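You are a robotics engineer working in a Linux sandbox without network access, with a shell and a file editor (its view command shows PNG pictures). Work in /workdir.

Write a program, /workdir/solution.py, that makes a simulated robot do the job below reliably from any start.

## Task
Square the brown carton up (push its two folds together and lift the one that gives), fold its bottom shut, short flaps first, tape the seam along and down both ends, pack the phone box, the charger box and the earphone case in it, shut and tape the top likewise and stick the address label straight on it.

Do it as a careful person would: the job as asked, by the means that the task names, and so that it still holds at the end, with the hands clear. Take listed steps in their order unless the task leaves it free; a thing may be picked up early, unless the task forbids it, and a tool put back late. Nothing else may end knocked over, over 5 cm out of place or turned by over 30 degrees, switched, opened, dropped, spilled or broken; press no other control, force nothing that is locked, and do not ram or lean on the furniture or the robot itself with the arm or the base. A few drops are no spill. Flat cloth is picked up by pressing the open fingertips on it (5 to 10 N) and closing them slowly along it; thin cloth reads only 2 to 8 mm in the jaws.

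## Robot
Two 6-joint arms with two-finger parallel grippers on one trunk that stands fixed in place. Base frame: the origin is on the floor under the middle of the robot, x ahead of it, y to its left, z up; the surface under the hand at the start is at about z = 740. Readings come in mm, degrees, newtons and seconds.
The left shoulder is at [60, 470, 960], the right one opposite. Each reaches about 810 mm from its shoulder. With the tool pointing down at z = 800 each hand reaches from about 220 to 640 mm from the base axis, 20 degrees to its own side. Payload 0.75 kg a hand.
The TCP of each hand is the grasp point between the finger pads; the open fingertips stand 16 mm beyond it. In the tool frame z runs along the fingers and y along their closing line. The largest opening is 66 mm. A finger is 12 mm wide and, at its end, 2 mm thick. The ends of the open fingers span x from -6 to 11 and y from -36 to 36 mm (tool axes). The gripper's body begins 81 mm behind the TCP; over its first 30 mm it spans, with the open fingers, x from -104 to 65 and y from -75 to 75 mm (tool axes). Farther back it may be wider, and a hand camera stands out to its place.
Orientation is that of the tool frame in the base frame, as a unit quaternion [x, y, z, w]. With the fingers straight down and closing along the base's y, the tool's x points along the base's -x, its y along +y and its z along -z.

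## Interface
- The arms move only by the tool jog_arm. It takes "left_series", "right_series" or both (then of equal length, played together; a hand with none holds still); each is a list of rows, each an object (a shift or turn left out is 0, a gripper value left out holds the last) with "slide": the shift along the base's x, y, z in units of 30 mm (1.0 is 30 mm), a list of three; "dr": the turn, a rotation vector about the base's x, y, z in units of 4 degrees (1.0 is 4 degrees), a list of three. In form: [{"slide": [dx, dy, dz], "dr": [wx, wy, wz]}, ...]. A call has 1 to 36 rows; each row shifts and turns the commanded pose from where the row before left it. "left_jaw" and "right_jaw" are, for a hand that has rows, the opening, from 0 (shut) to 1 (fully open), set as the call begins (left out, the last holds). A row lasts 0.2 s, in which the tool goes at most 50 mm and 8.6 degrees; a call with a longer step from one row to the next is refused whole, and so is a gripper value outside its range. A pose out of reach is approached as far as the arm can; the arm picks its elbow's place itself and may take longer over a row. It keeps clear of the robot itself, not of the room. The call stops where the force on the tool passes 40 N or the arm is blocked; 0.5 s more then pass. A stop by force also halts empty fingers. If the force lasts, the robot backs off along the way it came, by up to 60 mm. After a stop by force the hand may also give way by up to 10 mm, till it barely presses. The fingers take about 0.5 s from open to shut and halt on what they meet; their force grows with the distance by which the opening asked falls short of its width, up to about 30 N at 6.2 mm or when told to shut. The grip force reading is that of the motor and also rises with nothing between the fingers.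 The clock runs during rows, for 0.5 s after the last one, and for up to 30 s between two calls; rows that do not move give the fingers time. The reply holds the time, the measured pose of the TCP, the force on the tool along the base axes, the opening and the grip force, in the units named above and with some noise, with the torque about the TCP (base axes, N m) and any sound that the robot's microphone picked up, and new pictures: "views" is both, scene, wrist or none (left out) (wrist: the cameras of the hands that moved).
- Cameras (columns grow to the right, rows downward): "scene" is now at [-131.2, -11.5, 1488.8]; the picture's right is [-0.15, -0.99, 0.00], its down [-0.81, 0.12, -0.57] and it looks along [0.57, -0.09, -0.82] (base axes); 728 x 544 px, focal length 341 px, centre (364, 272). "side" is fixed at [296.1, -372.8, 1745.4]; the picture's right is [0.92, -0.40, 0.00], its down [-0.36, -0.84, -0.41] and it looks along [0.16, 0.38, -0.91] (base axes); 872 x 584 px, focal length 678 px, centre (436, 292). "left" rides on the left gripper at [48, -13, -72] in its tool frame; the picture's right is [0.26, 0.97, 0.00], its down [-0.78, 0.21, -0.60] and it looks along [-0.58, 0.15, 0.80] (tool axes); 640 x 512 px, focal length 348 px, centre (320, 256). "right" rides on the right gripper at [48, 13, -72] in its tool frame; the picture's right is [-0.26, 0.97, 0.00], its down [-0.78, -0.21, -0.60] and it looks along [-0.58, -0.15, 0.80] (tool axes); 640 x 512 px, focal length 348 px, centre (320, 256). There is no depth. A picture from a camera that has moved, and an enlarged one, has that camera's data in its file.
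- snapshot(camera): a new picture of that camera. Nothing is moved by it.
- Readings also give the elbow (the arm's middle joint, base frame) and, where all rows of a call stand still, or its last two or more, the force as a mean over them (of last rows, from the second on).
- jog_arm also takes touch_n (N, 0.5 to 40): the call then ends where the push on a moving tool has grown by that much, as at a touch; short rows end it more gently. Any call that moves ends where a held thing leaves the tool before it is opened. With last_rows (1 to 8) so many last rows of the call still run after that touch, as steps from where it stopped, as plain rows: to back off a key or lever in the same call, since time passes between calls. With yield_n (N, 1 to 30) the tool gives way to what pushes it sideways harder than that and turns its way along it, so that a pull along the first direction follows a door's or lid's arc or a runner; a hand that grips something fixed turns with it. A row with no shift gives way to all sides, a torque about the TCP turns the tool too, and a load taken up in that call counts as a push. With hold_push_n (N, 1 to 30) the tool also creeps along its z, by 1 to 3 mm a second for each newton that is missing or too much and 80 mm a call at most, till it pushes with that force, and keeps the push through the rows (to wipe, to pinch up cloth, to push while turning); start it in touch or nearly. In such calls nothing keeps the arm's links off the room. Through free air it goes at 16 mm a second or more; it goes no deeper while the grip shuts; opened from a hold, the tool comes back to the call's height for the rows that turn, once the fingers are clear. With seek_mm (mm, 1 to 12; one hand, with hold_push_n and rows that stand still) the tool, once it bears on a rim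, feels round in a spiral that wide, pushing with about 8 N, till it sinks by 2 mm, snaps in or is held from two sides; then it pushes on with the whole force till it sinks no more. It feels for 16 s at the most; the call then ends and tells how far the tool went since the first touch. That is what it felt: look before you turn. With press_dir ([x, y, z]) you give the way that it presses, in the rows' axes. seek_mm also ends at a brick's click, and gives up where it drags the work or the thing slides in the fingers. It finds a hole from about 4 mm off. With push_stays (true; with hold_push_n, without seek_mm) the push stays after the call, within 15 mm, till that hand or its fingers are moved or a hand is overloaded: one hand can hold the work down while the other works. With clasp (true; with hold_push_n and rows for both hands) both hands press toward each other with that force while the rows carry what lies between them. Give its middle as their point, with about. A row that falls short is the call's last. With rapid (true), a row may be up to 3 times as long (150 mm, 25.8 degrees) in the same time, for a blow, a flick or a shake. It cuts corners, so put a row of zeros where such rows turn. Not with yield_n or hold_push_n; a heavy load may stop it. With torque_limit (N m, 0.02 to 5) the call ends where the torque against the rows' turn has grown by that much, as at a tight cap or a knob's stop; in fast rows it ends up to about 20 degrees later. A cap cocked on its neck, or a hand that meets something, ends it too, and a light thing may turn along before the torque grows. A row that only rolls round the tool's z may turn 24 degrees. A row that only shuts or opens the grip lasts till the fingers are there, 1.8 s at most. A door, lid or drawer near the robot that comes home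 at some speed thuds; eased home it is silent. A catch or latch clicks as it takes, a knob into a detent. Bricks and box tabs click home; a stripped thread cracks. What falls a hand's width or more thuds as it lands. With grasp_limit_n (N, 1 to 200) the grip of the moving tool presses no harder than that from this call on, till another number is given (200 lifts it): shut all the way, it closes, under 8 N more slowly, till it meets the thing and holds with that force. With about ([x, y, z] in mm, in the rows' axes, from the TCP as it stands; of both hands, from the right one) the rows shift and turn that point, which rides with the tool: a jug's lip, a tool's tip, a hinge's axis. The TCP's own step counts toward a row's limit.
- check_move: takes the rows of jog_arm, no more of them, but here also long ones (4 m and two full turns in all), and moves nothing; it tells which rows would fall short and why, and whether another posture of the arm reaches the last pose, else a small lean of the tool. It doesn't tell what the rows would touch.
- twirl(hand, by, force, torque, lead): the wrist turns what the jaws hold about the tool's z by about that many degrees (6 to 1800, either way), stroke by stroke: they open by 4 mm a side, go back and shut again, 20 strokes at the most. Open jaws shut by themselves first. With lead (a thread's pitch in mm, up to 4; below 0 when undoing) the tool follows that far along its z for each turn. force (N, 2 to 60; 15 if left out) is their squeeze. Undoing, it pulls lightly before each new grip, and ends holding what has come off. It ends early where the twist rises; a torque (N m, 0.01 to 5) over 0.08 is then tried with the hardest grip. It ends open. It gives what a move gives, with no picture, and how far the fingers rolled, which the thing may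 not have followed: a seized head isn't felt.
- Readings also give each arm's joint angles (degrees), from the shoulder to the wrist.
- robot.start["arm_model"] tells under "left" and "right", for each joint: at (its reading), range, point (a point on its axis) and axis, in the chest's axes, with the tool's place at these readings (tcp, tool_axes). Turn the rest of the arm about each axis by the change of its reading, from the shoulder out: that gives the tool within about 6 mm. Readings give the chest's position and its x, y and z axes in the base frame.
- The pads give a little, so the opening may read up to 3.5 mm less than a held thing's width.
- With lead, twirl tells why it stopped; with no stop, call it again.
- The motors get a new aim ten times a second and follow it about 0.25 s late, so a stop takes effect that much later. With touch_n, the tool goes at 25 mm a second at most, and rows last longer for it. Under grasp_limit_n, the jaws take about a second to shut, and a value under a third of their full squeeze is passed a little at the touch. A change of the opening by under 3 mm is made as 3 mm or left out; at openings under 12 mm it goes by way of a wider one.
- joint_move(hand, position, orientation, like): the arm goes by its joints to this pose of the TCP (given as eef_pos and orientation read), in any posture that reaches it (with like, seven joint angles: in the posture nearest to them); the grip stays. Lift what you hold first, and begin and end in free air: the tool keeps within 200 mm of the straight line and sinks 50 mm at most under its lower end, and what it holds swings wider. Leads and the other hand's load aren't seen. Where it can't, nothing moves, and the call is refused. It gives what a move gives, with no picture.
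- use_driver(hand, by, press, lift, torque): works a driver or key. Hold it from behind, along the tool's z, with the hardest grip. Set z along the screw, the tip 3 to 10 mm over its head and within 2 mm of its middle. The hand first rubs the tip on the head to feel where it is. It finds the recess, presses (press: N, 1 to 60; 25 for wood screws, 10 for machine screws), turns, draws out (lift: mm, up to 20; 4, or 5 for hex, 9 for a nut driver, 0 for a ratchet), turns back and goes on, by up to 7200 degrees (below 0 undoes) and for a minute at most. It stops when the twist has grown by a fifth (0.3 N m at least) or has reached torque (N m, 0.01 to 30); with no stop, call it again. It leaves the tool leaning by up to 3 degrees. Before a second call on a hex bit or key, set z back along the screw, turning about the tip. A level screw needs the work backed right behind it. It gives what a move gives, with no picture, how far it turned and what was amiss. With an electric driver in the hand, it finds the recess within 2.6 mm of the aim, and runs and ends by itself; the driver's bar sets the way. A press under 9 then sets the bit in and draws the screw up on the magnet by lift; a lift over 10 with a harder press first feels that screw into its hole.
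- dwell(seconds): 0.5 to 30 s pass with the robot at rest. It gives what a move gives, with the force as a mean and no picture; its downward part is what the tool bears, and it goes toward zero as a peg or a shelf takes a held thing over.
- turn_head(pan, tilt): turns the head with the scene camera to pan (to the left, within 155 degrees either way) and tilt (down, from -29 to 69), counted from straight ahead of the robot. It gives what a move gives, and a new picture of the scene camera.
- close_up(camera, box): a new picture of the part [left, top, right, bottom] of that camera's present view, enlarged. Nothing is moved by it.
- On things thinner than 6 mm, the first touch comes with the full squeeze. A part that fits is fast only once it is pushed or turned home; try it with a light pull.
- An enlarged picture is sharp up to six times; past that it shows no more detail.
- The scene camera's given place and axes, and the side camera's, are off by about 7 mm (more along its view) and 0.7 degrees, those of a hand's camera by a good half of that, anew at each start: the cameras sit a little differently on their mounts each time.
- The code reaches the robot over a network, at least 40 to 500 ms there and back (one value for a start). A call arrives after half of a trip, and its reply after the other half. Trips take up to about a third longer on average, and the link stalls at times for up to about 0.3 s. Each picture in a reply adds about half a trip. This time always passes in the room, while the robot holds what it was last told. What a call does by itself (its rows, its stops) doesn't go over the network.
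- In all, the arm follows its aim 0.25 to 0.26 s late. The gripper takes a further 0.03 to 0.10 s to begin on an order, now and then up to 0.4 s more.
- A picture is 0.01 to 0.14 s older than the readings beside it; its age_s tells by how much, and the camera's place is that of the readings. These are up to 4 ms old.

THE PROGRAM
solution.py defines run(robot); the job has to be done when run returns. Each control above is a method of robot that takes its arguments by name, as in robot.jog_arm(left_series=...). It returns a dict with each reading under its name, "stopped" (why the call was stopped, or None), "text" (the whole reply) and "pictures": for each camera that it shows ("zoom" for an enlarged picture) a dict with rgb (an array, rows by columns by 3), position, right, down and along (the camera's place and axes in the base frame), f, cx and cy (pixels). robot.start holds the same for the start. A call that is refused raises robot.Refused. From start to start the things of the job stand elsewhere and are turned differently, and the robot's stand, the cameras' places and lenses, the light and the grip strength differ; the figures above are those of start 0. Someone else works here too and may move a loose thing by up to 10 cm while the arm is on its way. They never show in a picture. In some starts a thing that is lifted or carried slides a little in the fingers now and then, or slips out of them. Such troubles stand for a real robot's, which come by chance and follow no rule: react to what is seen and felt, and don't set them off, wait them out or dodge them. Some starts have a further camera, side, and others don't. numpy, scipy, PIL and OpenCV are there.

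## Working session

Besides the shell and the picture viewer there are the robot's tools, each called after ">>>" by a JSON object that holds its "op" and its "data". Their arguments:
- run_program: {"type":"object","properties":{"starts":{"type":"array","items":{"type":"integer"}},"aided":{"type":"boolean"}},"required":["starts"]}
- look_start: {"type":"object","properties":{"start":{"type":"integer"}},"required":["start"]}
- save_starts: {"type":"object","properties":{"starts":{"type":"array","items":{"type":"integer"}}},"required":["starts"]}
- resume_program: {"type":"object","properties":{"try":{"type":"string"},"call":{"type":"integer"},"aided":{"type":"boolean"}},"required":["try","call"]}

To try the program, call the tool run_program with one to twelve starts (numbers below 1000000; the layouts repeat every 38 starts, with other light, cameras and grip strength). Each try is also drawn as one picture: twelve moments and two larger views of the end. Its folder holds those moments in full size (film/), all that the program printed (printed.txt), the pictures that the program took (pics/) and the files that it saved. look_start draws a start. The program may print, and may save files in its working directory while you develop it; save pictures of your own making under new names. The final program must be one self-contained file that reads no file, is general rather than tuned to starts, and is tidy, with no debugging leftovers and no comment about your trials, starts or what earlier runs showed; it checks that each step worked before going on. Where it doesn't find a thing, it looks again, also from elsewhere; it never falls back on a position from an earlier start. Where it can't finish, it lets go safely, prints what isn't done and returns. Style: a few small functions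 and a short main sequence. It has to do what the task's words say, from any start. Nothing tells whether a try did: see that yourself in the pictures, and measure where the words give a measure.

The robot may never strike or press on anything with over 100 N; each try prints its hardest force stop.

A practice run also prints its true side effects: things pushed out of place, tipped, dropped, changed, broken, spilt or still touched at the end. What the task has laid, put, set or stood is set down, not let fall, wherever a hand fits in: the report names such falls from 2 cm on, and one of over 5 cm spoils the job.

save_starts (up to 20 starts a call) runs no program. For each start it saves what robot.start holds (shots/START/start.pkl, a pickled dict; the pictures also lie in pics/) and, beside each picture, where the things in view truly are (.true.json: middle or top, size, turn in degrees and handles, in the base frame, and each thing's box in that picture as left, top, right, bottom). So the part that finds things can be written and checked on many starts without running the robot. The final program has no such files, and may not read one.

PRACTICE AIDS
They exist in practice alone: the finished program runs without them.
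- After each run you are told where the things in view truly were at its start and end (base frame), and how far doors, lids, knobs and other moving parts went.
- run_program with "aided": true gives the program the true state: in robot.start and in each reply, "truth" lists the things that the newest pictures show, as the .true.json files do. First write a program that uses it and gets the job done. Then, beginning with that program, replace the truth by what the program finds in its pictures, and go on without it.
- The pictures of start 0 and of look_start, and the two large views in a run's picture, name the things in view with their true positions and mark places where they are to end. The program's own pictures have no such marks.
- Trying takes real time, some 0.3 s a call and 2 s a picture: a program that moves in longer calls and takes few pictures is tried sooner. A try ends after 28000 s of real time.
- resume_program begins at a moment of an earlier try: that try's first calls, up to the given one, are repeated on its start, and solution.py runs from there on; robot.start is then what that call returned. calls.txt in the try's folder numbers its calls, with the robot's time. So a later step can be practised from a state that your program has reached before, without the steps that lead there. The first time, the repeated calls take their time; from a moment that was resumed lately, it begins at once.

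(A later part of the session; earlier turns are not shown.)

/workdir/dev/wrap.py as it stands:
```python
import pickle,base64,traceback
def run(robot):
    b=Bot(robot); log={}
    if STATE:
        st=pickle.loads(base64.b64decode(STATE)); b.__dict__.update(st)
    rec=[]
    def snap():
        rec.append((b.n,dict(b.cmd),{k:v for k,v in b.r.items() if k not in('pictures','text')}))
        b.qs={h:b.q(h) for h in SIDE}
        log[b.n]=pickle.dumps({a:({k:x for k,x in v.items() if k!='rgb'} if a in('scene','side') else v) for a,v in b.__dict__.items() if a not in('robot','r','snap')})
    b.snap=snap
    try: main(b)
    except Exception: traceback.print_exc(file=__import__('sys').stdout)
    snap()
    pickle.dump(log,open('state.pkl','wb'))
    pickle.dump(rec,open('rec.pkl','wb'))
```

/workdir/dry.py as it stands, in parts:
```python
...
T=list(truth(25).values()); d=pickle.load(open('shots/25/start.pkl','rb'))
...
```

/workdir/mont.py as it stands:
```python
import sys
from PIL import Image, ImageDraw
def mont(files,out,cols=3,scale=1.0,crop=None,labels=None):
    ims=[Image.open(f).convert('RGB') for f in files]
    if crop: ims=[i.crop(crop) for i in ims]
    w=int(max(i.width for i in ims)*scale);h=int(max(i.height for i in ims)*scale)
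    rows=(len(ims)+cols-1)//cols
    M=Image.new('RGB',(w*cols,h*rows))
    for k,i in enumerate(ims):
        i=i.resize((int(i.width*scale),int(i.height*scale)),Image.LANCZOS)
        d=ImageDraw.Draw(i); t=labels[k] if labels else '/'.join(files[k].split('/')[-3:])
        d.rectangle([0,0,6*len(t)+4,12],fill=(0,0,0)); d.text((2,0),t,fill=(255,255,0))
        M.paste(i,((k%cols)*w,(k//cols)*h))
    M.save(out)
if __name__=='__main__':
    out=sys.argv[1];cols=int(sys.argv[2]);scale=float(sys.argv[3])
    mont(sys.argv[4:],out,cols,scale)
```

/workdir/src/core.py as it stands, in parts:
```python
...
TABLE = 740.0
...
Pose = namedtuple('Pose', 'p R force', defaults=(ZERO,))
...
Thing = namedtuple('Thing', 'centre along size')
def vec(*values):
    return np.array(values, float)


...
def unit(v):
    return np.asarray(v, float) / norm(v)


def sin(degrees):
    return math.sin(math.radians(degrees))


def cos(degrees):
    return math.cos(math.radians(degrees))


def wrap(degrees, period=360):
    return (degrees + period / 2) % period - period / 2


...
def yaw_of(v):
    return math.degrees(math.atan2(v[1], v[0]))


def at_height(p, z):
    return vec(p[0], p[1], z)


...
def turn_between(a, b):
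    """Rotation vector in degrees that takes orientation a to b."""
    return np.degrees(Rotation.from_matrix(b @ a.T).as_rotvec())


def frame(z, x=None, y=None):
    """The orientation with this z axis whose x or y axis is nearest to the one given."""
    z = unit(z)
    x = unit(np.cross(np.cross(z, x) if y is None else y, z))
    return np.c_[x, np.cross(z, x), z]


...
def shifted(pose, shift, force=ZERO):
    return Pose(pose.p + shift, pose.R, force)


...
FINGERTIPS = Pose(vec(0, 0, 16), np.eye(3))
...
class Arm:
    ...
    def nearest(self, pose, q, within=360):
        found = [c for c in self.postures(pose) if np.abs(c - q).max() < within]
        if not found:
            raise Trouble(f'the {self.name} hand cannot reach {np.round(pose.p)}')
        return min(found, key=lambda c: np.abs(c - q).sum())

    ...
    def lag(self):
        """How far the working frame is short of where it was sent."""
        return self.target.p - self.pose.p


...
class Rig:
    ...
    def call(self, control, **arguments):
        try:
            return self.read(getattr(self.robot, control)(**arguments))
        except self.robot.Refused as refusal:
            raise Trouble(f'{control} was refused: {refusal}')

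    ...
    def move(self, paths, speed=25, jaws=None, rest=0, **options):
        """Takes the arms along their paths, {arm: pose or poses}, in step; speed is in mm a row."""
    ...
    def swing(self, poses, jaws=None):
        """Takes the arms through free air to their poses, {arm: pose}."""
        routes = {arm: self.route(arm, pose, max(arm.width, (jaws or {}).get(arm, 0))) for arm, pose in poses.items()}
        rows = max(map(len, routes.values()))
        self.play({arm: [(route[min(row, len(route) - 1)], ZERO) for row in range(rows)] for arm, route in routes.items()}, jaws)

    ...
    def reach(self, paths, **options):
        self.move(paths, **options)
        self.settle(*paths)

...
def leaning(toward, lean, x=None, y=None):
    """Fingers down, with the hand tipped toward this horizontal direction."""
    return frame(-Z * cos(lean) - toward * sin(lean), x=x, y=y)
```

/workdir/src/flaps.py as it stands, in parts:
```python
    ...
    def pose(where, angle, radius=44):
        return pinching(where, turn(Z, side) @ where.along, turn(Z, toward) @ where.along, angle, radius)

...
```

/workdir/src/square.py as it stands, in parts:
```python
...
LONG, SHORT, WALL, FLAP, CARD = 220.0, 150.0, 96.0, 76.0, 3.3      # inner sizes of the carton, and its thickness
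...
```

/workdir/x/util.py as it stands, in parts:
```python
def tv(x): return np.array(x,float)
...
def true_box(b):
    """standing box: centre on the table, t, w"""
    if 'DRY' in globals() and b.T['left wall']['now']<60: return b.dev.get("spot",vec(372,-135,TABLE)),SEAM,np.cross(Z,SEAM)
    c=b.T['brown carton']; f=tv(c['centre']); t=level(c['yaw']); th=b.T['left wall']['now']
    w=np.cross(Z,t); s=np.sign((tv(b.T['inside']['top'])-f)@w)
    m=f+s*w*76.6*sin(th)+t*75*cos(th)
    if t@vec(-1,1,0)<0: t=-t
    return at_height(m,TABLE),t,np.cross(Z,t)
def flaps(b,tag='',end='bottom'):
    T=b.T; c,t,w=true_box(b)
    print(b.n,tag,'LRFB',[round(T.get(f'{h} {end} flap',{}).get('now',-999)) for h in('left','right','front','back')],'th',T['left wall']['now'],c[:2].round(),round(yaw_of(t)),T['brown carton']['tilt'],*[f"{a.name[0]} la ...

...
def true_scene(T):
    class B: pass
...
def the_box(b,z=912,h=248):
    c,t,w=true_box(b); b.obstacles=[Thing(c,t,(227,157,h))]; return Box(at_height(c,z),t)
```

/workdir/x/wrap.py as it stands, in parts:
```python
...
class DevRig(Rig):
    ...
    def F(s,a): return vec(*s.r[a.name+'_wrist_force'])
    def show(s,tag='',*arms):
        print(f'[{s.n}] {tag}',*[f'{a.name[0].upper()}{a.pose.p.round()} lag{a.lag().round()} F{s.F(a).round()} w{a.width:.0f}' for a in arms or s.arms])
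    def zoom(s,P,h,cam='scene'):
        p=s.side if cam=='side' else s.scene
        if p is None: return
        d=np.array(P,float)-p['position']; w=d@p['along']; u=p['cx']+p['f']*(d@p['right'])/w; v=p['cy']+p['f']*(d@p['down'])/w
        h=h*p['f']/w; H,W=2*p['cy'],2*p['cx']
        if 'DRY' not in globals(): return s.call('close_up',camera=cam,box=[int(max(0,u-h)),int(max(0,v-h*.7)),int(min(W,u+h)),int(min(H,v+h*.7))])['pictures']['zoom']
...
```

```bash
cd /workdir; cat x/util.py x/wrap.py x/a2.py x/f2.py mk.py dry.py hd.sh z.sh; cat dev/g.py dev/e21.py dev/e22.py
```

```text
def tv(x): return np.array(x,float)
def true_flat(b):
    """centre of the flat carton and the direction from its right fold to its left one"""
    w=b.T['back wall']; a=level(yaw_of(w['axis'])-90)
    return at_height(tv(w['centre'])+a*75,TABLE),a
def true_box(b):
    """standing box: centre on the table, t, w"""
    if 'DRY' in globals() and b.T['left wall']['now']<60: return b.dev.get("spot",vec(372,-135,TABLE)),SEAM,np.cross(Z,SEAM)
    c=b.T['brown carton']; f=tv(c['centre']); t=level(c['yaw']); th=b.T['left wall']['now']
    w=np.cross(Z,t); s=np.sign((tv(b.T['inside']['top'])-f)@w)
    m=f+s*w*76.6*sin(th)+t*75*cos(th)
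    if t@vec(-1,1,0)<0: t=-t
    return at_height(m,TABLE),t,np.cross(Z,t)
def flaps(b,tag='',end='bottom'):
    T=b.T; c,t,w=true_box(b)
    print(b.n,tag,'LRFB',[round(T.get(f'{h} {end} flap',{}).get('now',-999)) for h in('left','right','front','back')],'th',T['left wall']['now'],c[:2].round(),round(yaw_of(t)),T['brown carton']['tilt'],*[f"{a.name[0]} lag{(np.c_[t,w,Z].T@a.lag()).round()} F{norm(b.F(a)):.0f}" for a in b.arms])

GUN_HANDLE=vec(-235.3,33.6,0)
Scene=namedtuple('Scene','edge mat carton gun feeder goods')
def true_scene(T):
    class B: pass
    B.T=T; lead=T.get('yellow test lead',{'centre':[325,386]})['centre']
    goods={}
    for k in('charger box','phone box','earphone case'):
        t=T[k]; L,W,H=t['size']; goods[k]=Thing(at_height(t['centre'],TABLE),level(t['yaw']+90*(W>L)),(max(L,W),min(L,W),H))
    l=T['address label']; a=level(l['yaw']+90)
    g=T.get('blue tape gun',{'centre':[470,-500,769],'yaw':0}); G=turn(Z,g['yaw'])
    return Scene(lead[0]-85,lead[1]-116,Thing(*true_flat(B),(370,248)),Pose(tv(g['centre'])+G@vec(141.5,-50.5,0),G),[Thing(at_height(l['centre'],TABLE)+a*26,a,(120,122)),Thing(at_height(l['centre'],TABLE),a,(114,80))],goods)
def survey(b):
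    b.retire(); b.call('turn_head',pan=-15,tilt=55); return true_scene(b.T)
def prelude(b):
    for i in range(1 if 'DRY' in globals() else 7):
        sc=survey(b)
        plan=plan_clearing(b,sc)
        if not plan: break
        plan[0](b,*plan[1:])
    b.dev['spot']=work_spot(sc); b.dev['scene']=sc
    return sc
def lay_flat(b):
    goal=flat_goal(b.dev['scene'])
    for i in range(6):
        c,a=true_flat(b); print('flat',c,round(yaw_of(a)),'goal',goal[1])
        if norm(c-goal)<12 and abs(wrap(yaw_of(a)-90))<5: break
        drag_flat(b,c,a,goal)
        if 'DRY' in globals(): return goal,Y
    return c,a
def true_base(b):
    if 'DRY' in globals(): return vec(375,-200,TABLE),Y
    b.call('snapshot',camera='scene'); c=b.T['brown carton']; return at_height(tv(c['centre']),TABLE),-level(c['yaw'])
def spot(b): return b.dev['spot']
def the_box(b,z=912,h=248):
    c,t,w=true_box(b); b.obstacles=[Thing(c,t,(227,157,h))]; return Box(at_height(c,z),t)
import pickle,base64,traceback,sys
np.set_printoptions(precision=1,suppress=True,linewidth=220)
class DevRig(Rig):
    def __init__(s,robot):
        s.T={}; s.n=0; s.log={}; s.depth=0; s.rec=[]; s.dev={}; s.side=robot.start['pictures'].get('side'); s.scene=robot.start['pictures'].get('scene')
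        Rig.__init__(s,robot)
    def read(s,r):
        if 'left_width' in r: s.r={k:v for k,v in r.items() if k not in('pictures','truth')}
        for t in r.get('truth') or []: s.T[t['name'].replace('brown carton ','')]=t
        for l in r['text'].split('\n'):
            if l.startswith('heard') and s.dev.get('hear',1) or 'out of reach' in l: print('TEXT',s.n,l[:200])
        if r.get('stopped'): print('STOP',s.n,r['stopped'][:110])
        if 'scene' in r.get('pictures',{}): s.scene=r['pictures']['scene']
        return Rig.read(s,r)
    def snap(s):
        s.log[s.n]=pickle.dumps({a:({k:x for k,x in v.items() if k!='rgb'} if a in('scene','side') and v else v) for a,v in s.__dict__.items() if a not in('robot','log','rec')})
    def call(s,c,**k):
        s.n+=1; r=Rig.call(s,c,**k)
        s.rec.append((s.n,[(a.goal,a.joints,a.aim,a.force,a.way,a.leads) for a in s.arms]))
        if c!='jog_arm': s.snap()
        return r
    def play(s,*a,**k):
        Rig.play(s,*a,**k); s.snap()
    def F(s,a): return vec(*s.r[a.name+'_wrist_force'])
    def show(s,tag='',*arms):
        print(f'[{s.n}] {tag}',*[f'{a.name[0].upper()}{a.pose.p.round()} lag{a.lag().round()} F{s.F(a).round()} w{a.width:.0f}' for a in arms or s.arms])
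    def zoom(s,P,h,cam='scene'):
        p=s.side if cam=='side' else s.scene
        if p is None: return
        d=np.array(P,float)-p['position']; w=d@p['along']; u=p['cx']+p['f']*(d@p['right'])/w; v=p['cy']+p['f']*(d@p['down'])/w
        h=h*p['f']/w; H,W=2*p['cy'],2*p['cx']
        if 'DRY' not in globals(): return s.call('close_up',camera=cam,box=[int(max(0,u-h)),int(max(0,v-h*.7)),int(min(W,u+h)),int(min(H,v+h*.7))])['pictures']['zoom']
    def carton(s,tag=''):
        T=s.T; c=T.get('brown carton',{})
        print(f'[{s.n}]',tag,'ctn',c.get('centre'),c.get('yaw'),c.get('tilt'),'th',T['left wall']['now'],' '.join(f"{''.join(w[0] if w!='back' else 'k' for w in k.split()[:2])}={t['now']:.0f}" for k,t in sorted(T.items()) if 'flap' in k and abs(t.get('now',0))>=2.5))
class Unp(pickle.Unpickler):
    def find_class(s,m,n): return globals()[n] if m.split('.')[0] not in('numpy','builtins','collections','copyreg') else super().find_class(m,n)
def run(robot):
    import io,types
    sys.modules.setdefault(Arm.__module__,types.ModuleType(Arm.__module__))
    for k,v in list(globals().items()):
        if isinstance(v,type) and v.__module__==Arm.__module__: setattr(sys.modules[Arm.__module__],k,v)
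    b=DevRig(robot)
    if STATE:
        st=Unp(io.BytesIO(base64.b64decode(STATE))).load()
        if 'cmd' in st:
            b.T=st['T']; b.n=st['n']; b.side=st['side']; b.scene=st['scene']; b.dev['old']=st
            for a in b.arms:
                p,R=st['cmd'][a.name]; a.aim=Pose(p+8*Z,R@turn(Y,0))
        else: b.__dict__.update(st)
        for a in b.arms: a.__dict__.setdefault('leads',np.array([-FRICTION,FRICTION]))
    try: main(b)
    except Exception: traceback.print_exc(file=sys.stdout,limit=-4); b.show('end')
    pickle.dump(b.log,open('state.pkl','wb')); pickle.dump(b.rec,open('rec.pkl','wb'))
END='bottom'
def main(b):
    prelude(b)
    c,a=lay_flat(b)
    squeeze_open(b,c,a); b.carton('squared')
    stand_on_top_flaps(b,*true_base(b),spot(b)); b.call('snapshot',camera='scene'); flaps(b,'S1')
    c,t,w=true_box(b); fold_short_flaps(b,Box(at_height(c,912),t)); b.zoom(c+170*Z,200)
END='bottom'
def main(b):
    box=the_box(b); w=np.cross(Z,box.along)
    for i in range(7):
        b.move({arm:shifted(arm.target,w*arm.side*7+Z*(4 if i<2 else 0),w*arm.side*min(3,max(0,i-1))) for arm in b.arms},speed=7); flaps(b,i,END)
        if i in (3,6): b.zoom(box.top+30*Z,200)
    b.zoom(box.top+30*Z,200,'side')
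#!/usr/bin/env python3
# mk.py [run:call] experiment.py : all of src/ + x/util.py + experiment + harness
import sys,pickle,base64,glob,py_compile,os
os.chdir('/workdir'); a=sys.argv[1:]; st=''
if ':' in a[0]:
    r,c=a.pop(0).split(':'); r,_,s=r.partition('_'); d=glob.glob(f'runs/{int(r):03d}_start{s or "*"}')[0]
    log=pickle.load(open(d+'/state.pkl','rb')); c=int(c) if c else max(log)
    st=base64.b64encode(log[c]).decode(); print(d,c)
src=[f'src/{n}.py' for n in open('src/ORDER').read().split()]
open('solution.py','w').write(''.join(open(f).read()+'\n' for f in src+['x/util.py']+a)+f'STATE={st!r}\n'+open('x/wrap.py').read())
py_compile.compile('solution.py',doraise=True)
os.system('python3 dry.py')
#!/usr/bin/env python3
"""kinematic dry run of solution.py (ideal arms): only exceptions are printed"""
import sys,io,contextlib,pickle,os
os.chdir('/workdir'); sys.path.insert(0,'.'); from tab import truth
T=list(truth(25).values()); d=pickle.load(open('shots/25/start.pkl','rb'))
G={'__name__':'sol','DRY':True}; exec(compile(open('solution.py').read(),'solution.py','exec'),G); np=G['np']; os.chdir('tmp')
class Fake:
    class Refused(Exception): pass
    start=dict(d,truth=T)
    def __getattr__(s,n): return lambda **k: dict(stopped=None,text='',pictures=dict(d['pictures'],zoom=d['pictures']['scene']))
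play=G['Rig'].play; worst={}
def fake(s,tracks,*a,**k):
    for arm,t in tracks.items():
        Q=np.array([q for q,f in t]); w=worst.setdefault(arm.name,[Q.min(0),Q.max(0)]); w[0]=np.minimum(w[0],Q.min(0)); w[1]=np.maximum(w[1],Q.max(0))
    play(s,tracks,*a,**k)
    for arm in s.arms: arm.joints=arm.goal
G['Rig'].play=fake
if G['STATE']:
    import base64
    st=G['Unp'](io.BytesIO(base64.b64decode(G['STATE']))).load()
    if 'cmd' in st:
        Fake.start=dict(Fake.start)
        for h in('left','right'): Fake.start[h+'_joint angles']=np.insert(st['qs'][h] if 'qs' in st else G['Arm'](h).postures(G['Pose'](st['cmd'][h][0]+16*st['cmd'][h][1][:,2],st['cmd'][h][1]))[0],2,0)
buf=io.StringIO()
with contextlib.redirect_stdout(buf): G['run'](Fake())
t=buf.getvalue()
if 'Traceback' in t: print(t[t.index('Traceback'):][-900:])
print('dry',*[f'{k}: {v[0].round()} .. {v[1].round()}' for k,v in worst.items()])
#!/bin/bash
# the part of printed.txt that the tool reply cuts off
f=$(ls -d /workdir/runs/* | tail -1)/printed.txt; n=$(wc -c < $f); [ $n -gt 2900 ] && head -c $((n-2850)) $f; echo
#!/bin/bash
# z.sh cols scale [regex] [lastN]: montage of the last run's pictures
cd /workdir; d=${RUN:-$(ls -d runs/* | tail -1)}; rm -f tmp/a.png
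f=$(ls $d/pics/*.png 2>/dev/null | grep -E "${3:-zoom}" | grep -v /000_ | tail -n ${4:-100})
[ -z "$f" ] && f=$(ls $d/film/*.png | tail -n 3)
python3 mont.py tmp/a.png $1 $2 $f
def gun(b,tag=''):
    t=b.T['blue tape gun']; R=b.R('right'); p=b.pos('right')
    print(f'[{b.n}]',tag,'gun',t['centre'],t['yaw'],t['tilt'],'in tool: c',R.T@(A(t['centre'])-p),'h',R.T@(A(t['handles'][0])-p),'F',b.F('right'),'T',b.r['right_wrist_torque'],'w',b.r['right_width'],b.r['right_grip_force'],'e',p-b.cmd['right'][0])
from scipy.optimize import least_squares
G_HANDLE=A(-93.8,-16.9,0); G_ROLLER=A(141.5,-50.5,0)
def true_gun(b,G0):
    t=b.T['blue tape gun']; c=A(t['centre']); h=A(t['handles'][0])
    def res(w):
        G=Rot.from_rotvec(w).as_matrix()@G0; hz=math.hypot(G[0,0],G[1,0])
        dy=(math.degrees(math.atan2(G[1,0],G[0,0]))-t['yaw']+180)%360-180
        return np.r_[c+G@G_HANDLE-h,2*(math.degrees(math.acos(np.clip(G[2,2],-1,1)))-t['tilt']),2*hz*dy,w*10]
    G=Rot.from_rotvec(least_squares(res,np.zeros(3)).x).as_matrix()@G0
    return c+G@G_ROLLER,G
def gun_frame(t,alpha):
    """travel t, handle leaning forward by alpha from upright"""
    t=unit(t); u=-Z*cosd(alpha)-t*sind(alpha); w=np.cross(Z,t)
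    return np.c_[u,np.cross(w,u),w]
def grip_from_truth(b,G0=None):
    if 'DRY' in globals() and G0 is None: return
    R=b.R('right'); p=b.pos('right')
    r,G=true_gun(b,R@b.grip[1] if G0 is None else G0)
    b.grip=(R.T@(r-p),R.T@G); return r,G
def gun_pose(b,r,G):
    R=G@b.grip[1].T; return (A(r)-R@b.grip[0],R)
def gshow(b,tag=''):
    R=b.R('right'); p=b.pos('right'); r,G=true_gun(b,R@b.grip[1])
    print(f'[{b.n}]',tag,'roller',r,'dev',r-p-R@b.grip[0],rvec(G@(R@b.grip[1]).T),'F',b.F('right'),'T',b.r['right_wrist_torque'],'e',p-b.cmd['right'][0],'w',b.r['right_width'], [l for l in b.r['text'].split('\n') if 'sound' in l or 'heard' in l] or '')
def place_roller(b,r,G,n=3):
    """truth feedback in free air"""
    for i in range(n):
        off=b.cmd['right'][0]-b.pos('right'); dR=b.cmd['right'][1]@b.R('right').T
        grip_from_truth(b); p,R=gun_pose(b,r,G); b.go('right',p+off,dR@R,v=15,w=4)
    grip_from_truth(b)
    return b.cmd['right'][0]-b.pos('right'),b.cmd['right'][1]@b.R('right').T
def gsee(b,tag,c,t):
    r,G=true_gun(b,b.R('right')@b.grip[1]); B=np.c_[t,np.cross(Z,t),Z]
    print(b.n,tag,'r',B.T@(r-c),'axis',(B.T@G[:,2]*57.3).round(),'al',round(math.degrees(math.atan2(-G[:,0]@t,-G[2,0]))),'F',(B.T@b.F('right')).round(),'e',(B.T@(b.pos('right')-b.cmd['right'][0])).round(),'box',(B.T@(A(b.T['inside']['top'])-c))[:2].round(),b.T['front bottom flap']['now'],b.T['back bottom flap']['now'],[k for k in b.T if 'tape' in k and 'gun' not in k] or '')
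def pick_gun(b):
    g=b.T['blue tape gun']; u=rot(Z,g['yaw'])@X; v=np.cross(Z,u); a=30
    R=frame(-Z*cosd(a)+u*sind(a),y=-v); P=A(g['handles'][0])+u*35-Z*3
    b.go('right',by_joints(b,'right',P-R[:,2]*120+Z*40,R),jaw=1,w=8); b.go('right',P-R[:,2]*80)
    b.reach(right=(P,R),v=15); b.by('right',(0,0,0),jaw=0,rest=5)
    grip_from_truth(b,np.c_[u,v,Z]); b.pick=b.cmd['right']
    b.by('right',(0,0,60),v=8,rest=2); grip_from_truth(b); gshow(b,'lift')
    b.by('right',(0,30,150),v=15,rest=2); grip_from_truth(b)
def main(b):
    rng=np.random.default_rng(0)
    base=A(15,0,85,0,60,0)
    for i in range(60):
        tgt={}
        for h in SIDE:
            q0=min(ik(h,*b.cmd[h])[0],key=lambda c:np.abs(c-b.q(h)).sum())
            while True:
                q=(base+rng.uniform(-1,1,6)*(15,25,25,60,45,60)) if i%4==0 else q0+rng.uniform(-1,1,6)*(4 if i%4==1 else 1.5)
                p,R=fk(h,q)
                if p[2]>960 and SIDE[h]*p[1]>190 and abs(p[1])<480 and 300<p[0]<560 and ik(h,p,R)[1]>20 and q[4]>12: break
            tgt[h]=[fk(h,q0+(q-q0)*(k+1)/6) for k in range(6)] if i%4==0 else [fk(h,q)]
        b.move(**tgt)
def main(b):
    c,t,w=box(b); c[2]=900
    b.by('right',(0,0,110),v=15); b.by('right',(60,-330,0)); b.by('left',(0,100,60))
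    b.zoom(c+t*110,110); b.zoom(c-t*110,110,'side')
```

```bash
cd /workdir; cat dev/e19.py dev/e20.py; cat x/m1.py; ls runs | tail -5; cat runs/083_start25/printed.txt | tail -20; cat shots/25/pics/000_scene.true.json | head -c 6000
```

```text
def main(b):
    c,t,w=box(b); V=c
    def Q(h,a,o=0,r=58):
        s=SIDE[h]; n=-s*w
        R=frame((0.1,-1,-0.8),x=-Z) if s>0 else frame(-Z-n*1.1,x=-Z)
        return tipto(c+n*75+(Z*cosd(a)-n*sind(a))*r+(Z*sind(a)+n*cosd(a))*(6+o),R)
    b.move(left=((310,100,1030),None),right=((480,-260,1010),None))
    b.move(left=[Q('left',-10,50,100),Q('left',-10,20)],right=[Q('right',0,50,120),Q('right',0,20)],lj=0,rj=1)
    for a0 in(0,30,60):
        b.move(**{h:[Q(h,a) for a in range(a0,a0+31,5)] for h in SIDE},v=15); flaps(b,a0+30)
    b.move(**{h:Q(h,90,-10) for h in SIDE},v=15); flaps(b,'press'); b.zoom(V,250)
    b.call('dwell',seconds=30)
    b.move(**{h:[Q(h,a) for a in range(90,24,-15)] for h in SIDE},v=25); flaps(b,'rel')
    b.move(left=(b.cmd['left'][0]+(0,20,40),None),right=((380,-380,1020),None))
    if 'DRY' not in globals(): c,t,w=box(b)
    R=frame(-Z-t,x=-Z); P=c+t*75
    b.reach(left=tipto(P+Z*70,R),lj=1); b.zoom(V,250)
    for z in (30,10,0,-8): b.go('left',*tipto(P+Z*z,R),v=10); flaps(b,z)
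    b.zoom(V,250)
    g=b.T['blue tape gun']; u=rot(Z,g['yaw'])@X; v=np.cross(Z,u); a=30
    R=frame(-Z*cosd(a)+u*sind(a),y=v); P=A(g['handles'][0])+u*35-Z*3
    b.go('right',P-R[:,2]*120,R,jaw=1)
    b.reach(right=(P,R),v=15); b.by('right',(0,0,0),jaw=0,rest=5)
    G0=np.c_[u,v,Z]; grip_from_truth(b,G0)
    b.by('right',(0,0,60),v=8,rest=2); grip_from_truth(b); gshow(b,'lift')
    b.by('right',(0,30,150),v=15,rest=2); grip_from_truth(b)
    for al in (-10,20,45,65):
        for d in (-130,0,130): print(al,d,ik('right',*gun_pose(b,c+t*d,gun_frame(t,al))))
def main(b):
    c,t,w=box(b); c[2]=914; c=c-t*3.5
    off=A(0,0,25)+w*2; dR=np.eye(3)
    def Q(d,z,al):
        p,R=gun_pose(b,c+t*d+Z*z,gun_frame(t,al)); return p+off,dR@R
    for a in ((115,-16,50),(130,-10,52),(150,-10,52),(145,-30,52),(110,-35,50),(85,-40,48),(80,-75,48)): b.go('right',*Q(*a),v=6,w=3); gsee(b,a,c,t)
    b.zoom(c+t*100,170)
    for a in ((80,-75,35),(80,-75,22),(80,-75,10)): b.go('right',*Q(*a),v=6,w=3); gsee(b,a,c,t)
    b.zoom(c+t*100,170)
    for a in ((150,-75,20),(180,-60,20)): b.go('right',*Q(*a),v=10,w=3); gsee(b,a,c,t)
    b.zoom(c+t*100,170)
def main(b):
    rng=np.random.default_rng(0); L,R=b.arms
    for i in range(14):
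        P={a:Pose(vec(370,a.side*290,930)+rng.uniform(-1,1,3)*(70,70,50),frame(-Z+rng.uniform(-.3,.3,3),y=Y)) for a in b.arms}
        if i==7:
            for a in b.arms:
                t=a.tcp(a.goal); b.call('joint_move',hand=a.name,position=list(t.p),orientation=list(Rotation.from_matrix(t.R).as_quat())); print('jm',a.tcp(a.joints).p-t.p); a.aim=t
        b.move(P); e=[a.lag() for a in b.arms]; n=b.n; b.settle(L,R); e2=[a.lag() for a in b.arms]; n=b.n-n
        b.move({a:shifted(a.target,rng.normal(size=3)*15) for a in b.arms},speed=8)
        print(i,*e,'|',n,*[round(norm(x),1) for x in e2],'|',*[a.lag() for a in b.arms])
079_start25
080_start25
081_start25
082_start25
083_start25
100 bent LRFB [88, 95, 46, -6] th 88.3 [ 369. -111.] 135 93 l lag[ 3. -2. -4.] F10 r lag[-2.  1. -1.] F6
103 free LRFB [88, 95, 21, -6] th 88.8 [ 372. -103.] 136 90 l lag[ 1. -0. -4.] F6 r lag[-1.  1. -1.] F5
110 bent LRFB [88, 95, 21, 46] th 88.4 [ 370. -110.] 135 90 l lag[ 3.  0. -5.] F6 r lag[-1.  2. -1.] F3
113 free LRFB [88, 95, 21, 21] th 87.7 [ 370. -110.] 135 90 l lag[ 0. -1.  4.] F11 r lag[-1.  1. -1.] F2
118 ready LRFB [88, 95, 21, 21] th 87.7 [ 370. -110.] 135 90 l lag[ 1.  1. -8.] F10 r lag[ 0. -1.  1.] F8
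119 40 LRFB [88, 95, 33, 38] th 87.4 [ 372. -110.] 134 90 l lag[ 3. 13. -2.] F9 r lag[-2. -1. -0.] F12
120 65 LRFB [89, 95, 74, 64] th 87.4 [ 372. -110.] 134 90 l lag[ 3. 12.  3.] F12 r lag[-1. -1.  0.] F13
121 90 LRFB [90, 95, 90, 90] th 87.4 [ 372. -109.] 134 90 l lag[ 1. -6. -6.] F18 r lag[-4. -1.  0.] F13
123 free LRFB [90, 95, 53, 53] th 87.4 [ 372. -110.] 134 90 l lag[ 2. -1. -7.] F6 r lag[-2.  2. -1.] F9
{"time_s": 0.0, "things": [{"name": "brown carton", "centre": [430.0, -145.0, 742.0], "size": [220.0, 96.0, 4.0], "yaw": -90.0, "tilt": 0, "foot_top_z": [740.0, 743.0]}, {"name": "phone box", "centre": [320.0, 80.0, 757.0], "size": [140.0, 58.0, 34.0], "yaw": -88.0, "tilt": 0, "foot_top_z": [740.0, 774.0], "box": [242, 234, 299, 272]}, {"name": "brown carton inside", "top": [388.0, -145.0, 818.0], "size": [208.0, 138.0], "yaw": -90.0}, {"name": "charger box", "centre": [396.0, 152.0, 757.0], "size": [50.0, 75.0, 34.0], "yaw": 4.0, "tilt": 0, "foot_top_z": [740.0, 774.0], "box": [224, 225, 257, 254]}, {"name": "earphone case", "centre": [604.0, -40.0, 752.0], "size": [46.0, 58.0, 24.0], "yaw": -114.0, "tilt": 0, "foot_top_z": [740.0, 764.0], "box": [278, 164, 294, 181]}, {"name": "address label", "centre": [585.0, 80.0, 815.0], "size": [76.0, 114.0, 0.0], "yaw": -90.0, "tilt": 0, "foot_top_z": [814.0, 816.0], "box": [230, 156, 261, 190]}, {"name": "brown carton back wall", "centre": [430.0, -295.0, 751.0], "moves": "turns", "axis": [-1.0, 0.0, 0.0], "pivot": [430.0, -405.0, 749.0], "now": 178.0, "shut_open": [90.0, 0.0], "box": [340, 168, 415, 210]}, {"name": "brown carton back top flap", "centre": [516.0, -295.0, 751.0], "handles": [[546.0, -295.0, 751.0]], "moves": "turns", "axis": [0.0, 1.0, 0.0], "pivot": [478.0, -295.0, 751.0], "now": 0.0, "shut_open": [90.0,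 0.0], "box": [333, 153, 401, 187]}, {"name": "brown carton back bottom flap", "centre": [344.0, -295.0, 751.0], "handles": [[314.0, -331.0, 751.0]], "moves": "turns", "axis": [0.0, -1.0, 0.0], "pivot": [382.0, -295.0, 751.0], "now": 0.0, "shut_open": [90.0, 0.0], "box": [352, 189, 424, 229]}, {"name": "brown carton front top flap", "centre": [516.0, -145.0, 742.0], "handles": [[546.0, -145.0, 742.0]], "moves": "turns", "axis": [0.0, -1.0, 0.0], "pivot": [478.0, -145.0, 742.0], "now": 0.0, "shut_open": [90.0, 0.0]}, {"name": "brown carton left wall", "centre": [430.0, -110.0, 748.0], "moves": "turns", "axis": [-1.0, 0.0, 0.0], "pivot": [430.0, -185.0, 749.0], "now": 2.0, "shut_open": [90.0, 0.0], "box": [296, 188, 350, 225]}, {"name": "brown carton left top flap", "centre": [512.0, -110.0, 748.0], "handles": [[542.0, -110.0, 748.0]], "moves": "turns", "axis": [0.0, 1.0, -0.03], "pivot": [474.0, -110.0, 748.0], "now": 0.0, "shut_open": [90.0, 0.0], "box": [291, 172, 339, 202]}, {"name": "brown carton front bottom flap", "centre": [344.0, -145.0, 742.0], "handles": [[314.0, -109.0, 742.0]], "moves": "turns", "axis": [0.0, 1.0, 0.0], "pivot": [382.0, -145.0, 742.0], "now": 0.0, "shut_open": [90.0, 0.0], "box": [313, 211, 380, 246]}, {"name": "brown carton left bottom flap", "centre": [348.0, -110.0, 748.0], "handles": [[318.0, -134.0, 749.0]], "moves": "turns", "axis": [0.0, -1.0, 0.03], "pivot": [386.0, -110.0, 748.0], "now": 0.0, "shut_open": [90.0, 0.0], "box": [305, 209, 358, 245]}, {"name": "blue tape gun", "centre": [464.0, -543.0, 769.0], "size": [307.0, 125.0, 58.0], "yaw": 5.0, "tilt": 0, "foot_top_z": [740.0, 798.0], "handles": [[372.0, -568.0, 769.0]], "box": [416, 116, 477, 189]}, {"name": "yellow test lead", "centre": [325.0, 336.0, 743.0], "corners": [[303.0,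 452.0, 746.0], [308.0, 240.0, 742.0], [344.0, 238.0, 742.0], [347.0, 452.0, 746.0]], "top_z": 746.0, "box": [136, 265, 220, 305]}]}
```

View /workdir/start0/pics/000_side.png

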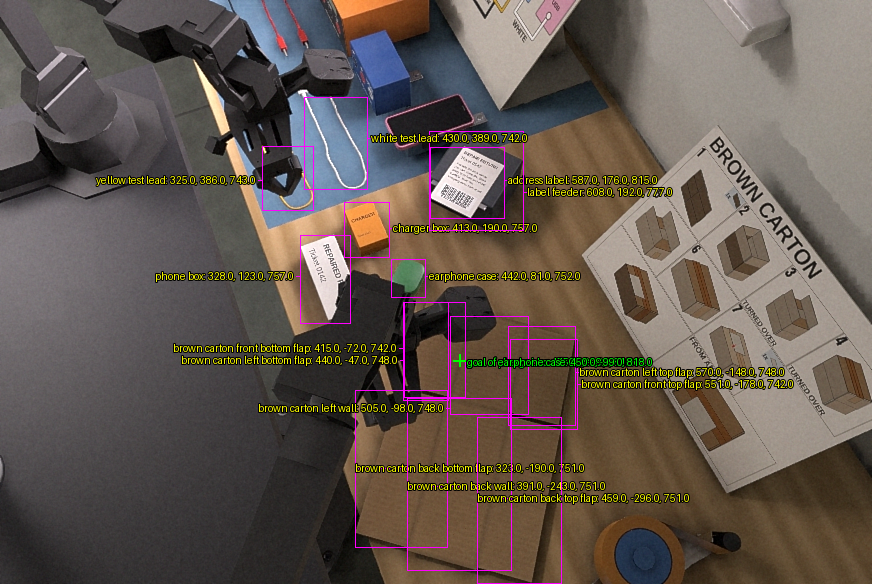

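```bash
cd /workdir; for r in 052 053 054 055; do echo == $r; cat runs/${r}_*/printed.txt | cut -c1-170; done; ls runs/054*/pics runs/055*/pics runs/053*/pics; RUN=$(ls -d runs/054*) ./z.sh 3 0.6
```

```text
== 052
125 front r [-144.7    0.5  -56. ] axis [-0. 57.  0.] al -35 F [-10. -10.  -8.] e [ -4.  -3. -30.] box [ 3. -0.] 90.3 90.3 
[-2.3  3.2 20.4]
126 0 r [-135.9   -0.6  -56.4] axis [ 0. 57. -0.] al -34 F [-15. -14.  -7.] e [ -3.  -4. -29.] box [ 3. -0.] 90.3 90.3 
127 1 r [-126.6    0.4  -55.3] axis [-0. 57.  0.] al -34 F [-13. -13.  -7.] e [ -4.  -4. -28.] box [ 3. -0.] 90.3 90.3 
128 2 r [-126.3    2.5  -56. ] axis [-1. 57. -1.] al -34 F [-14. -13.  -6.] e [-11.  -0. -27.] box [ 3. -0.] 90.3 90.3 
129 3 r [-126.3    2.8  -58.2] axis [ 0. 57. -1.] al -32 F [-16. -12.  -6.] e [-19.   3. -26.] box [ 3. -0.] 90.3 90.3 
130 4 r [-125.7    3.6  -59.1] axis [ 1. 57. -1.] al -31 F [-18. -12.  -5.] e [-25.   6. -24.] box [ 3. -0.] 90.3 90.3 
131 5 r [-125.6    3.   -62.4] axis [ 1. 57. -2.] al -29 F [-17.  -9.  -5.] e [-31.   8. -24.] box [ 3. -0.] 90.3 90.3 
TEXT 132 heard: rip
132 5 r [-126.4    2.4  -38.5] axis [ 0. 57. -2.] al -28 F [ -8.  -2. -11.] e [-27.   5. -31.] box [ 3. -0.] 90.3 90.3 
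== 053
133 (-80, -5, -30) r [-126.2    7.8  -23.6] axis [ 2. 57. -0.] al -24 F [ -8.  -4. -10.] e [-29.   7. -29.] box [ 3. -0.] 90.3 90.3 
TEXT 134 heard: rip
134 (-95, 14, -25) r [-119.9    1.3    5.5] axis [ 3. 57.  1.] al -22 F [-5. -3. -7.] e [-16.   0. -26.] box [ 3. -0.] 90.3 90.3 
135 (-103, 20, -20) r [-107.9   -2.    14.1] axis [ 1. 57.  1.] al -19 F [-6. -8. -6.] e [ -3.  -8. -27.] box [ 3. -0.] 90.3 90.3 
TEXT 136 heard: rip
136 (-100, -5, -15) r [-98.2  -7.5  11.2] axis [ 3. 57. -0.] al -17 F [ -9. -11.   3.] e [ -6.  -7. -10.] box [ 3. -0.] 90.3 90.3 
TEXT 137 heard: rip, rip, rip
137 (-40, -8, 0) r [-44.1  -6.6  11.8] axis [ 0. 57. -1.] al -1 F [-5. -9.  6.] e [-7. -7. -2.] box [ 3. -0.] 90.3 90.3 
TEXT 138 heard: rip, rip, rip
138 (25, -8, 15) r [ 8.9 -2.5 11.9] axis [ 1. 57. -1.] al 17 F [-1. -1.  0.] e [-3. -5. -1.] box [ 3. -0.] 90.3 90.3 
TEXT 143 heard: rip
143 70 r [56.3  0.2 12.2] axis [-1. 57. -0.] al 41 F [-5. 10. -4.] e [-1. -3. -5.] box [ 3. -0.] 90.3 90.3 
TEXT 145 heard: rip
[ 9.2 -7.5 21.2]
146 (110, -8, 60) r [94.2 -1.6 12.9] axis [-1. 57.  0.] al 61 F [-8.  8. -3.] e [-3. -3. -8.] box [2. 2.] 90.3 90.3 
147 (125, -5, 65) r [115.   -0.3   8.7] axis [-1. 57. -0.] al 65 F [-8.  8. -4.] e [ -0.  -2. -10.] box [2. 2.] 90.3 90.3 
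TEXT 148 heard: snap, rip
148 (110, -20, 65) r [104.8  -3.9  11.2] axis [-3. 57.  1.] al 70 F [ 9. -8. -1.] e [13. -1. -8.] box [1. 2.] 90.3 90.3 
TEXT 149 heard: rip
149 (95, -40, 65) r [74.6 -4.9 12.7] axis [-3. 57.  2.] al 76 F [10. -9.  1.] e [ 7. -4. -5.] box [1. 2.] 90.3 90.3 
TEXT 150 heard: rip
150 (85, -65, 65) r [57.4 -1.1 12.1] axis [-2. 57.  3.] al 80 F [ 4. -2.  6.] e [ 5. -4.  6.] box [1. 2.] 90.3 90.3 
TEXT 152 heard: rip
152 (85, -65, 50) r [40.6  4.7 13.1] axis [-1. 57.  6.] al 69 F [ 8. -8.  5.] e [ 6. -5.  3.] box [1. 2.] 90.3 90.3 
TEXT 153 heard: rip
153 (85, -65, 35) r [27.8  6.  11.7] axis [-4. 57.  7.] al 55 F [ 6. -7.  8.] e [ 9. -5. 10.] box [1. 2.] 90.3 90.3 
TEXT 154 heard: rip
154 (85, -65, 20) r [18.4  7.4 12.8] axis [-5. 57.  6.] al 41 F [ 4. -4. 16.] e [ 9. -4. 27.] box [1. 2.] 90.3 90.3 
== 054
TEXT 146 heard: rip
146 (115, -16, 50) r [95.8 -3.5 11.2] axis [-1. 57.  0.] al 52 F [-7.  7. -2.] e [-4. -4. -2.] box [ 3. -0.] 90.3 90.3 
147 (130, -10, 52) r [119.6  -3.3   7.4] axis [-0. 57. -1.] al 52 F [-8. 10. -4.] e [-0. -3. -8.] box [ 3. -0.] 90.3 90.3 
148 (150, -10, 52) r [139.1  -4.6   6.7] axis [-0. 57. -1.] al 52 F [-8. 10. -6.] e [-1. -4. -6.] box [ 3. -0.] 90.3 90.3 
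149 (145, -30, 52) r [135.9  -3.7  -7.6] axis [-0. 57. -1.] al 52 F [-0. -0. -1.] e [ 1. -3. -2.] box [ 3. -0.] 90.3 90.3 
150 (110, -35, 50) r [127.5  -1.2 -40.9] axis [-1. 57.  0.] al 47 F [ 13. -12.  -6.] e [ 19.  -1. -23.] box [ 3. -0.] 90.3 90.3 
TEXT 151 heard: snap, rip, snap
151 (85, -40, 48) r [125.8   0.5 -43.4] axis [-1. 57. -1.] al 41 F [15. -9. -3.] e [ 33.   3. -15.] box [3. 1.] 90.3 90.3 
152 (80, -75, 48) r [121.9   4.5 -63.1] axis [ 2. 57. -2.] al 40 F [ 8. -0.  3.] e [28.  5.  2.] box [0. 1.] 90.3 90.3 
154 (80, -75, 35) r [140.3   5.2 -66.2] axis [ 1. 57.  0.] al 27 F [14. -9. -2.] e [42.  3. -5.] box [-1.  0.] 90.3 90.3 
155 (80, -75, 22) r [152.1   1.8 -51.6] axis [ 2. 57.  0.] al 11 F [12. -7.  4.] e [43. -0.  5.] box [-1.  0.] 90.3 90.3 
156 (80, -75, 10) r [156.7   1.  -33.3] axis [ 3. 57.  2.] al -5 F [ 9. -4.  6.] e [33. -4. 12.] box [-1.  2.] 90.3 90.3 
158 (150, -75, 20) r [159.8   6.3 -61.6] axis [ 4. 57.  1.] al 14 F [-5.  9. -4.] e [-0. -0. -7.] box [-1.  2.] 90.3 90.3 
159 (180, -60, 20) r [189.4   4.7 -46.6] axis [ 3. 57.  1.] al 14 F [-6. 10. -6.] e [-0. -2. -8.] box [-1.  2.] 90.3 90.3 
== 055
runs/053_start25/pics:
190_zoom.json
190_zoom.png
204_zoom.json
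204_zoom.png
208_zoom.json
208_zoom.png

runs/054_start25/pics:
207_zoom.json
207_zoom.png
211_zoom.json
211_zoom.png
215_zoom.json
215_zoom.png

runs/055_start25/pics:
216_zoom.json
216_zoom.png
220_zoom.json
220_zoom.png
221_zoom.json
221_zoom.png
```

View /workdir/tmp/a.png

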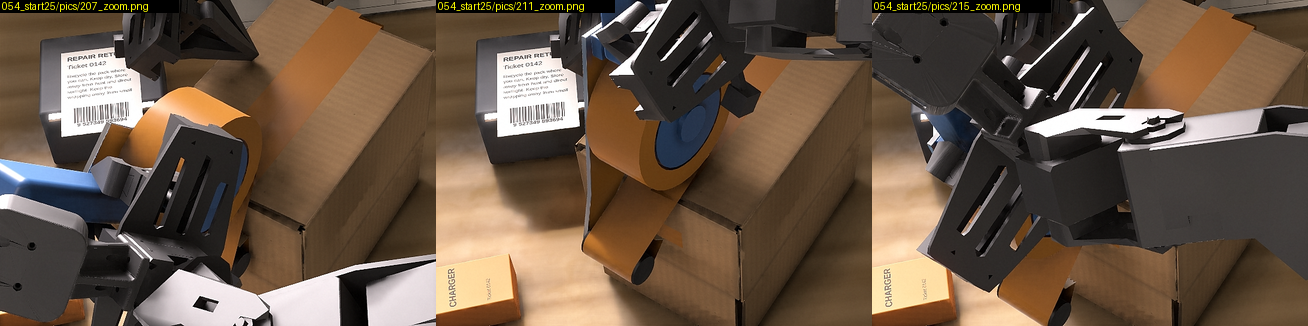

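```bash
cd /workdir; cat > src/tape.py <<'E'
# ---------------------------------------------------------------- taping

# The gun's frame: the origin in the roller, x from the handle to the roller, y to the blade's side.
GUN_HANDLE = vec(-235.3, 33.6, 0)
GUN_WEIGHT, ROLLER, LEG = 3.5, 12.0, 52.0


def gun_grip(gun):
    """The fingertips round the handle of the lying gun."""
    R = frame(gun.R[:, 0] * sin(30) - Z * cos(30), y=-gun.R[:, 1])
    return Pose(gun.p + gun.R @ (GUN_HANDLE + 35 * X) - 3 * Z + R @ FINGERTIPS.p, R)


def take_gun(rig, gun):
    hand, grip = rig.right, gun_grip(gun)
    rig.swing({hand: shifted(grip, 40 * Z - 110 * grip.R[:, 2])}, jaws={hand: 66})
    rig.reach({hand: shifted(grip, -70 * grip.R[:, 2])})
    rig.reach({hand: grip}, speed=15)
    rig.grip(hand, 0)
    tcp = hand.tcp(hand.joints)
    hand.work, hand.load = Pose(tcp.R.T @ (gun.p - tcp.p), tcp.R.T @ gun.R), GUN_WEIGHT
    rig.move({hand: shifted(hand.target, 70 * Z)}, speed=10)


def on_seam(box, along, up, tilt, ahead=0.0, down=0.0):
    """The roller this far along the seam and above the shut flaps, with the handle tilted forward, pressing."""
    x, across = -Z * cos(tilt) - box.along * sin(tilt), np.cross(Z, box.along)
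    return Pose(box.top + box.along * along + Z * (up + CARD / 2), np.c_[x, np.cross(across, x), across], box.along * ahead - Z * down)


def across_seam(box, height=0.0, force=0.0):
    """The left hand's open fingers on both long flaps."""
    return Pose(box.top + box.along * 75 + Z * (height + 6), leaning(box.along, 45, x=box.along), -force * Z)


def beside_seam(box, height=0.0, force=0.0):
    """The left hand's shut fingers on the far long flap, clear of the gun."""
    far = np.cross(box.along, Z)
    toward = unit(far + 0.7 * box.along)
    return Pose(box.top + far * 52 + box.along * 20 + Z * (height + 6), leaning(toward, 45, x=toward), -force * Z)
E
sed -i 's/^GUN_HANDLE=vec.*$//' x/util.py
echo "core square goods flaps tape" > src/ORDER
cat >> x/util.py <<'E'
def true_gun(b,G0):
    t=b.T['blue tape gun']; c=tv(t['centre']); h=tv(t['handles'][0])
    def res(w):
        G=Rotation.from_rotvec(w).as_matrix()@G0; hz=math.hypot(G[0,0],G[1,0])
        return np.r_[c+G@vec(-93.8,-16.9,0)-h,2*(math.degrees(math.acos(np.clip(G[2,2],-1,1)))-t['tilt']),2*hz*wrap(yaw_of(G[:,0])-t['yaw']),w*10]
    G=Rotation.from_rotvec(least_squares(res,np.zeros(3)).x).as_matrix()@G0
    return Pose(c+G@vec(141.5,-50.5,0),G)
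def calib_gun(b):
    if 'DRY' in globals(): return
    h=b.right; g=true_gun(b,h.pose.R); tcp=h.tcp(h.joints); old=h.work
    h.work=Pose(tcp.R.T@(g.p-tcp.p),tcp.R.T@g.R); print('calib',h.work.p-old.p,turn_between(old.R,h.work.R))
def gsee(b,tag,box,end='bottom'):
    h=b.right; g=true_gun(b,h.pose.R); t=box.along; B=np.c_[t,np.cross(Z,t),Z]; c,t2,_=true_box(b)
    print(b.n,tag,'r',(B.T@(g.p-box.top-2*Z)).round(),'ax',(B.T@g.R[:,2]*57.3).round()[[0,2]],'al',round(yaw_of((-g.R[2,0],-g.R[:,0]@t))),'true-read',(B.T@(g.p-h.pose.p)).round(),'lag',(B.T@h.lag()).round(),'F',(B.T@b.F(h)).round(),'box',(B.T@(c-box.top))[:2].round(),round(wrap(yaw_of(t2)-yaw_of(t))),[round(b.T[f'{k} {end} flap']['now']) for k in('front','back')],' '.join(b.heard)); b.heard=[]
E
cat > x/t1.py <<'E'
END='bottom'
def main(b):
    L,R=b.arms; b.dev['hear']=0
    b.call('snapshot',camera='scene'); box=the_box(b,h=225); b.dev['box']=box
    b.swing({L:across_seam(box,85),R:Pose(vec(380,-400,1000),frame(-Z,x=-X))},jaws={L:66,R:66})
    b.reach({L:across_seam(box,60)})
    b.move({L:across_seam(box,0,4)},speed=10); flaps(b,'down',END)
    b.move({L:across_seam(box,0,18)},speed=10); flaps(b,'hold',END)
    b.obstacles=[Thing(at_height(box.top,TABLE),box.along,(227,157,175))]
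    b.call('snapshot',camera='scene'); gun=true_scene(b.T).gun; b.dev['gun']=gun
    take_gun(b,gun); b.show('lift',R); calib_gun(b)
    b.move({R:shifted(R.target,150*Z)}); b.show('lift',R); calib_gun(b)
    b.swing({R:on_seam(box,-190,30,-30)}); gsee(b,'swing',box); calib_gun(b)
    b.reach({R:on_seam(box,-160,-LEG,-30)}); gsee(b,'front',box); calib_gun(b)
    b.reach({R:on_seam(box,-150,-LEG,-30)}); gsee(b,'front',box)
    b.call('snapshot',camera='scene'); b.zoom(box.top-box.along*100+50*Z,250)
    if 'DRY' in globals():
        b.move({R:[on_seam(box,*a) for a in ((-125,-50,-30),(-125,12,-20),(0,12,15),(125,12,55),(125,-55,60),(125,-55,38))]})
        print(1/0 if 0 else '')
        for a in ((125,12,55),(125,-55,60)):
            q=R.nearest(on_seam(box,*a),R.goal); t=R.tcp(q); sys.stderr.write(f'{q.round()} {t.p.round()} {(t.p-200*t.R[:,2]).round()}\n')
        b.move({L:[across_seam(box,60),beside_seam(box,60),beside_seam(box)]})
E
./mk.py 83:123 x/t1.py
```

```text
dry left: [ 42.  17.  60. -41.  26. -76.] .. [70. 40. 93. 55. 61. 55.] right: [ -29.  -14.   71.  -80.   13. -105.] .. [ 97.  39. 145. 115.  88. 141.]
runs/083_start25 123[ 96.  31.  71. -76.  75.  39.] [ 186.   86. 1068.] [   5.   25. 1125.]
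[ 97.  39.  74. -80.  75.  47.] [178.  95. 988.] [  -7.   37. 1038.]
```

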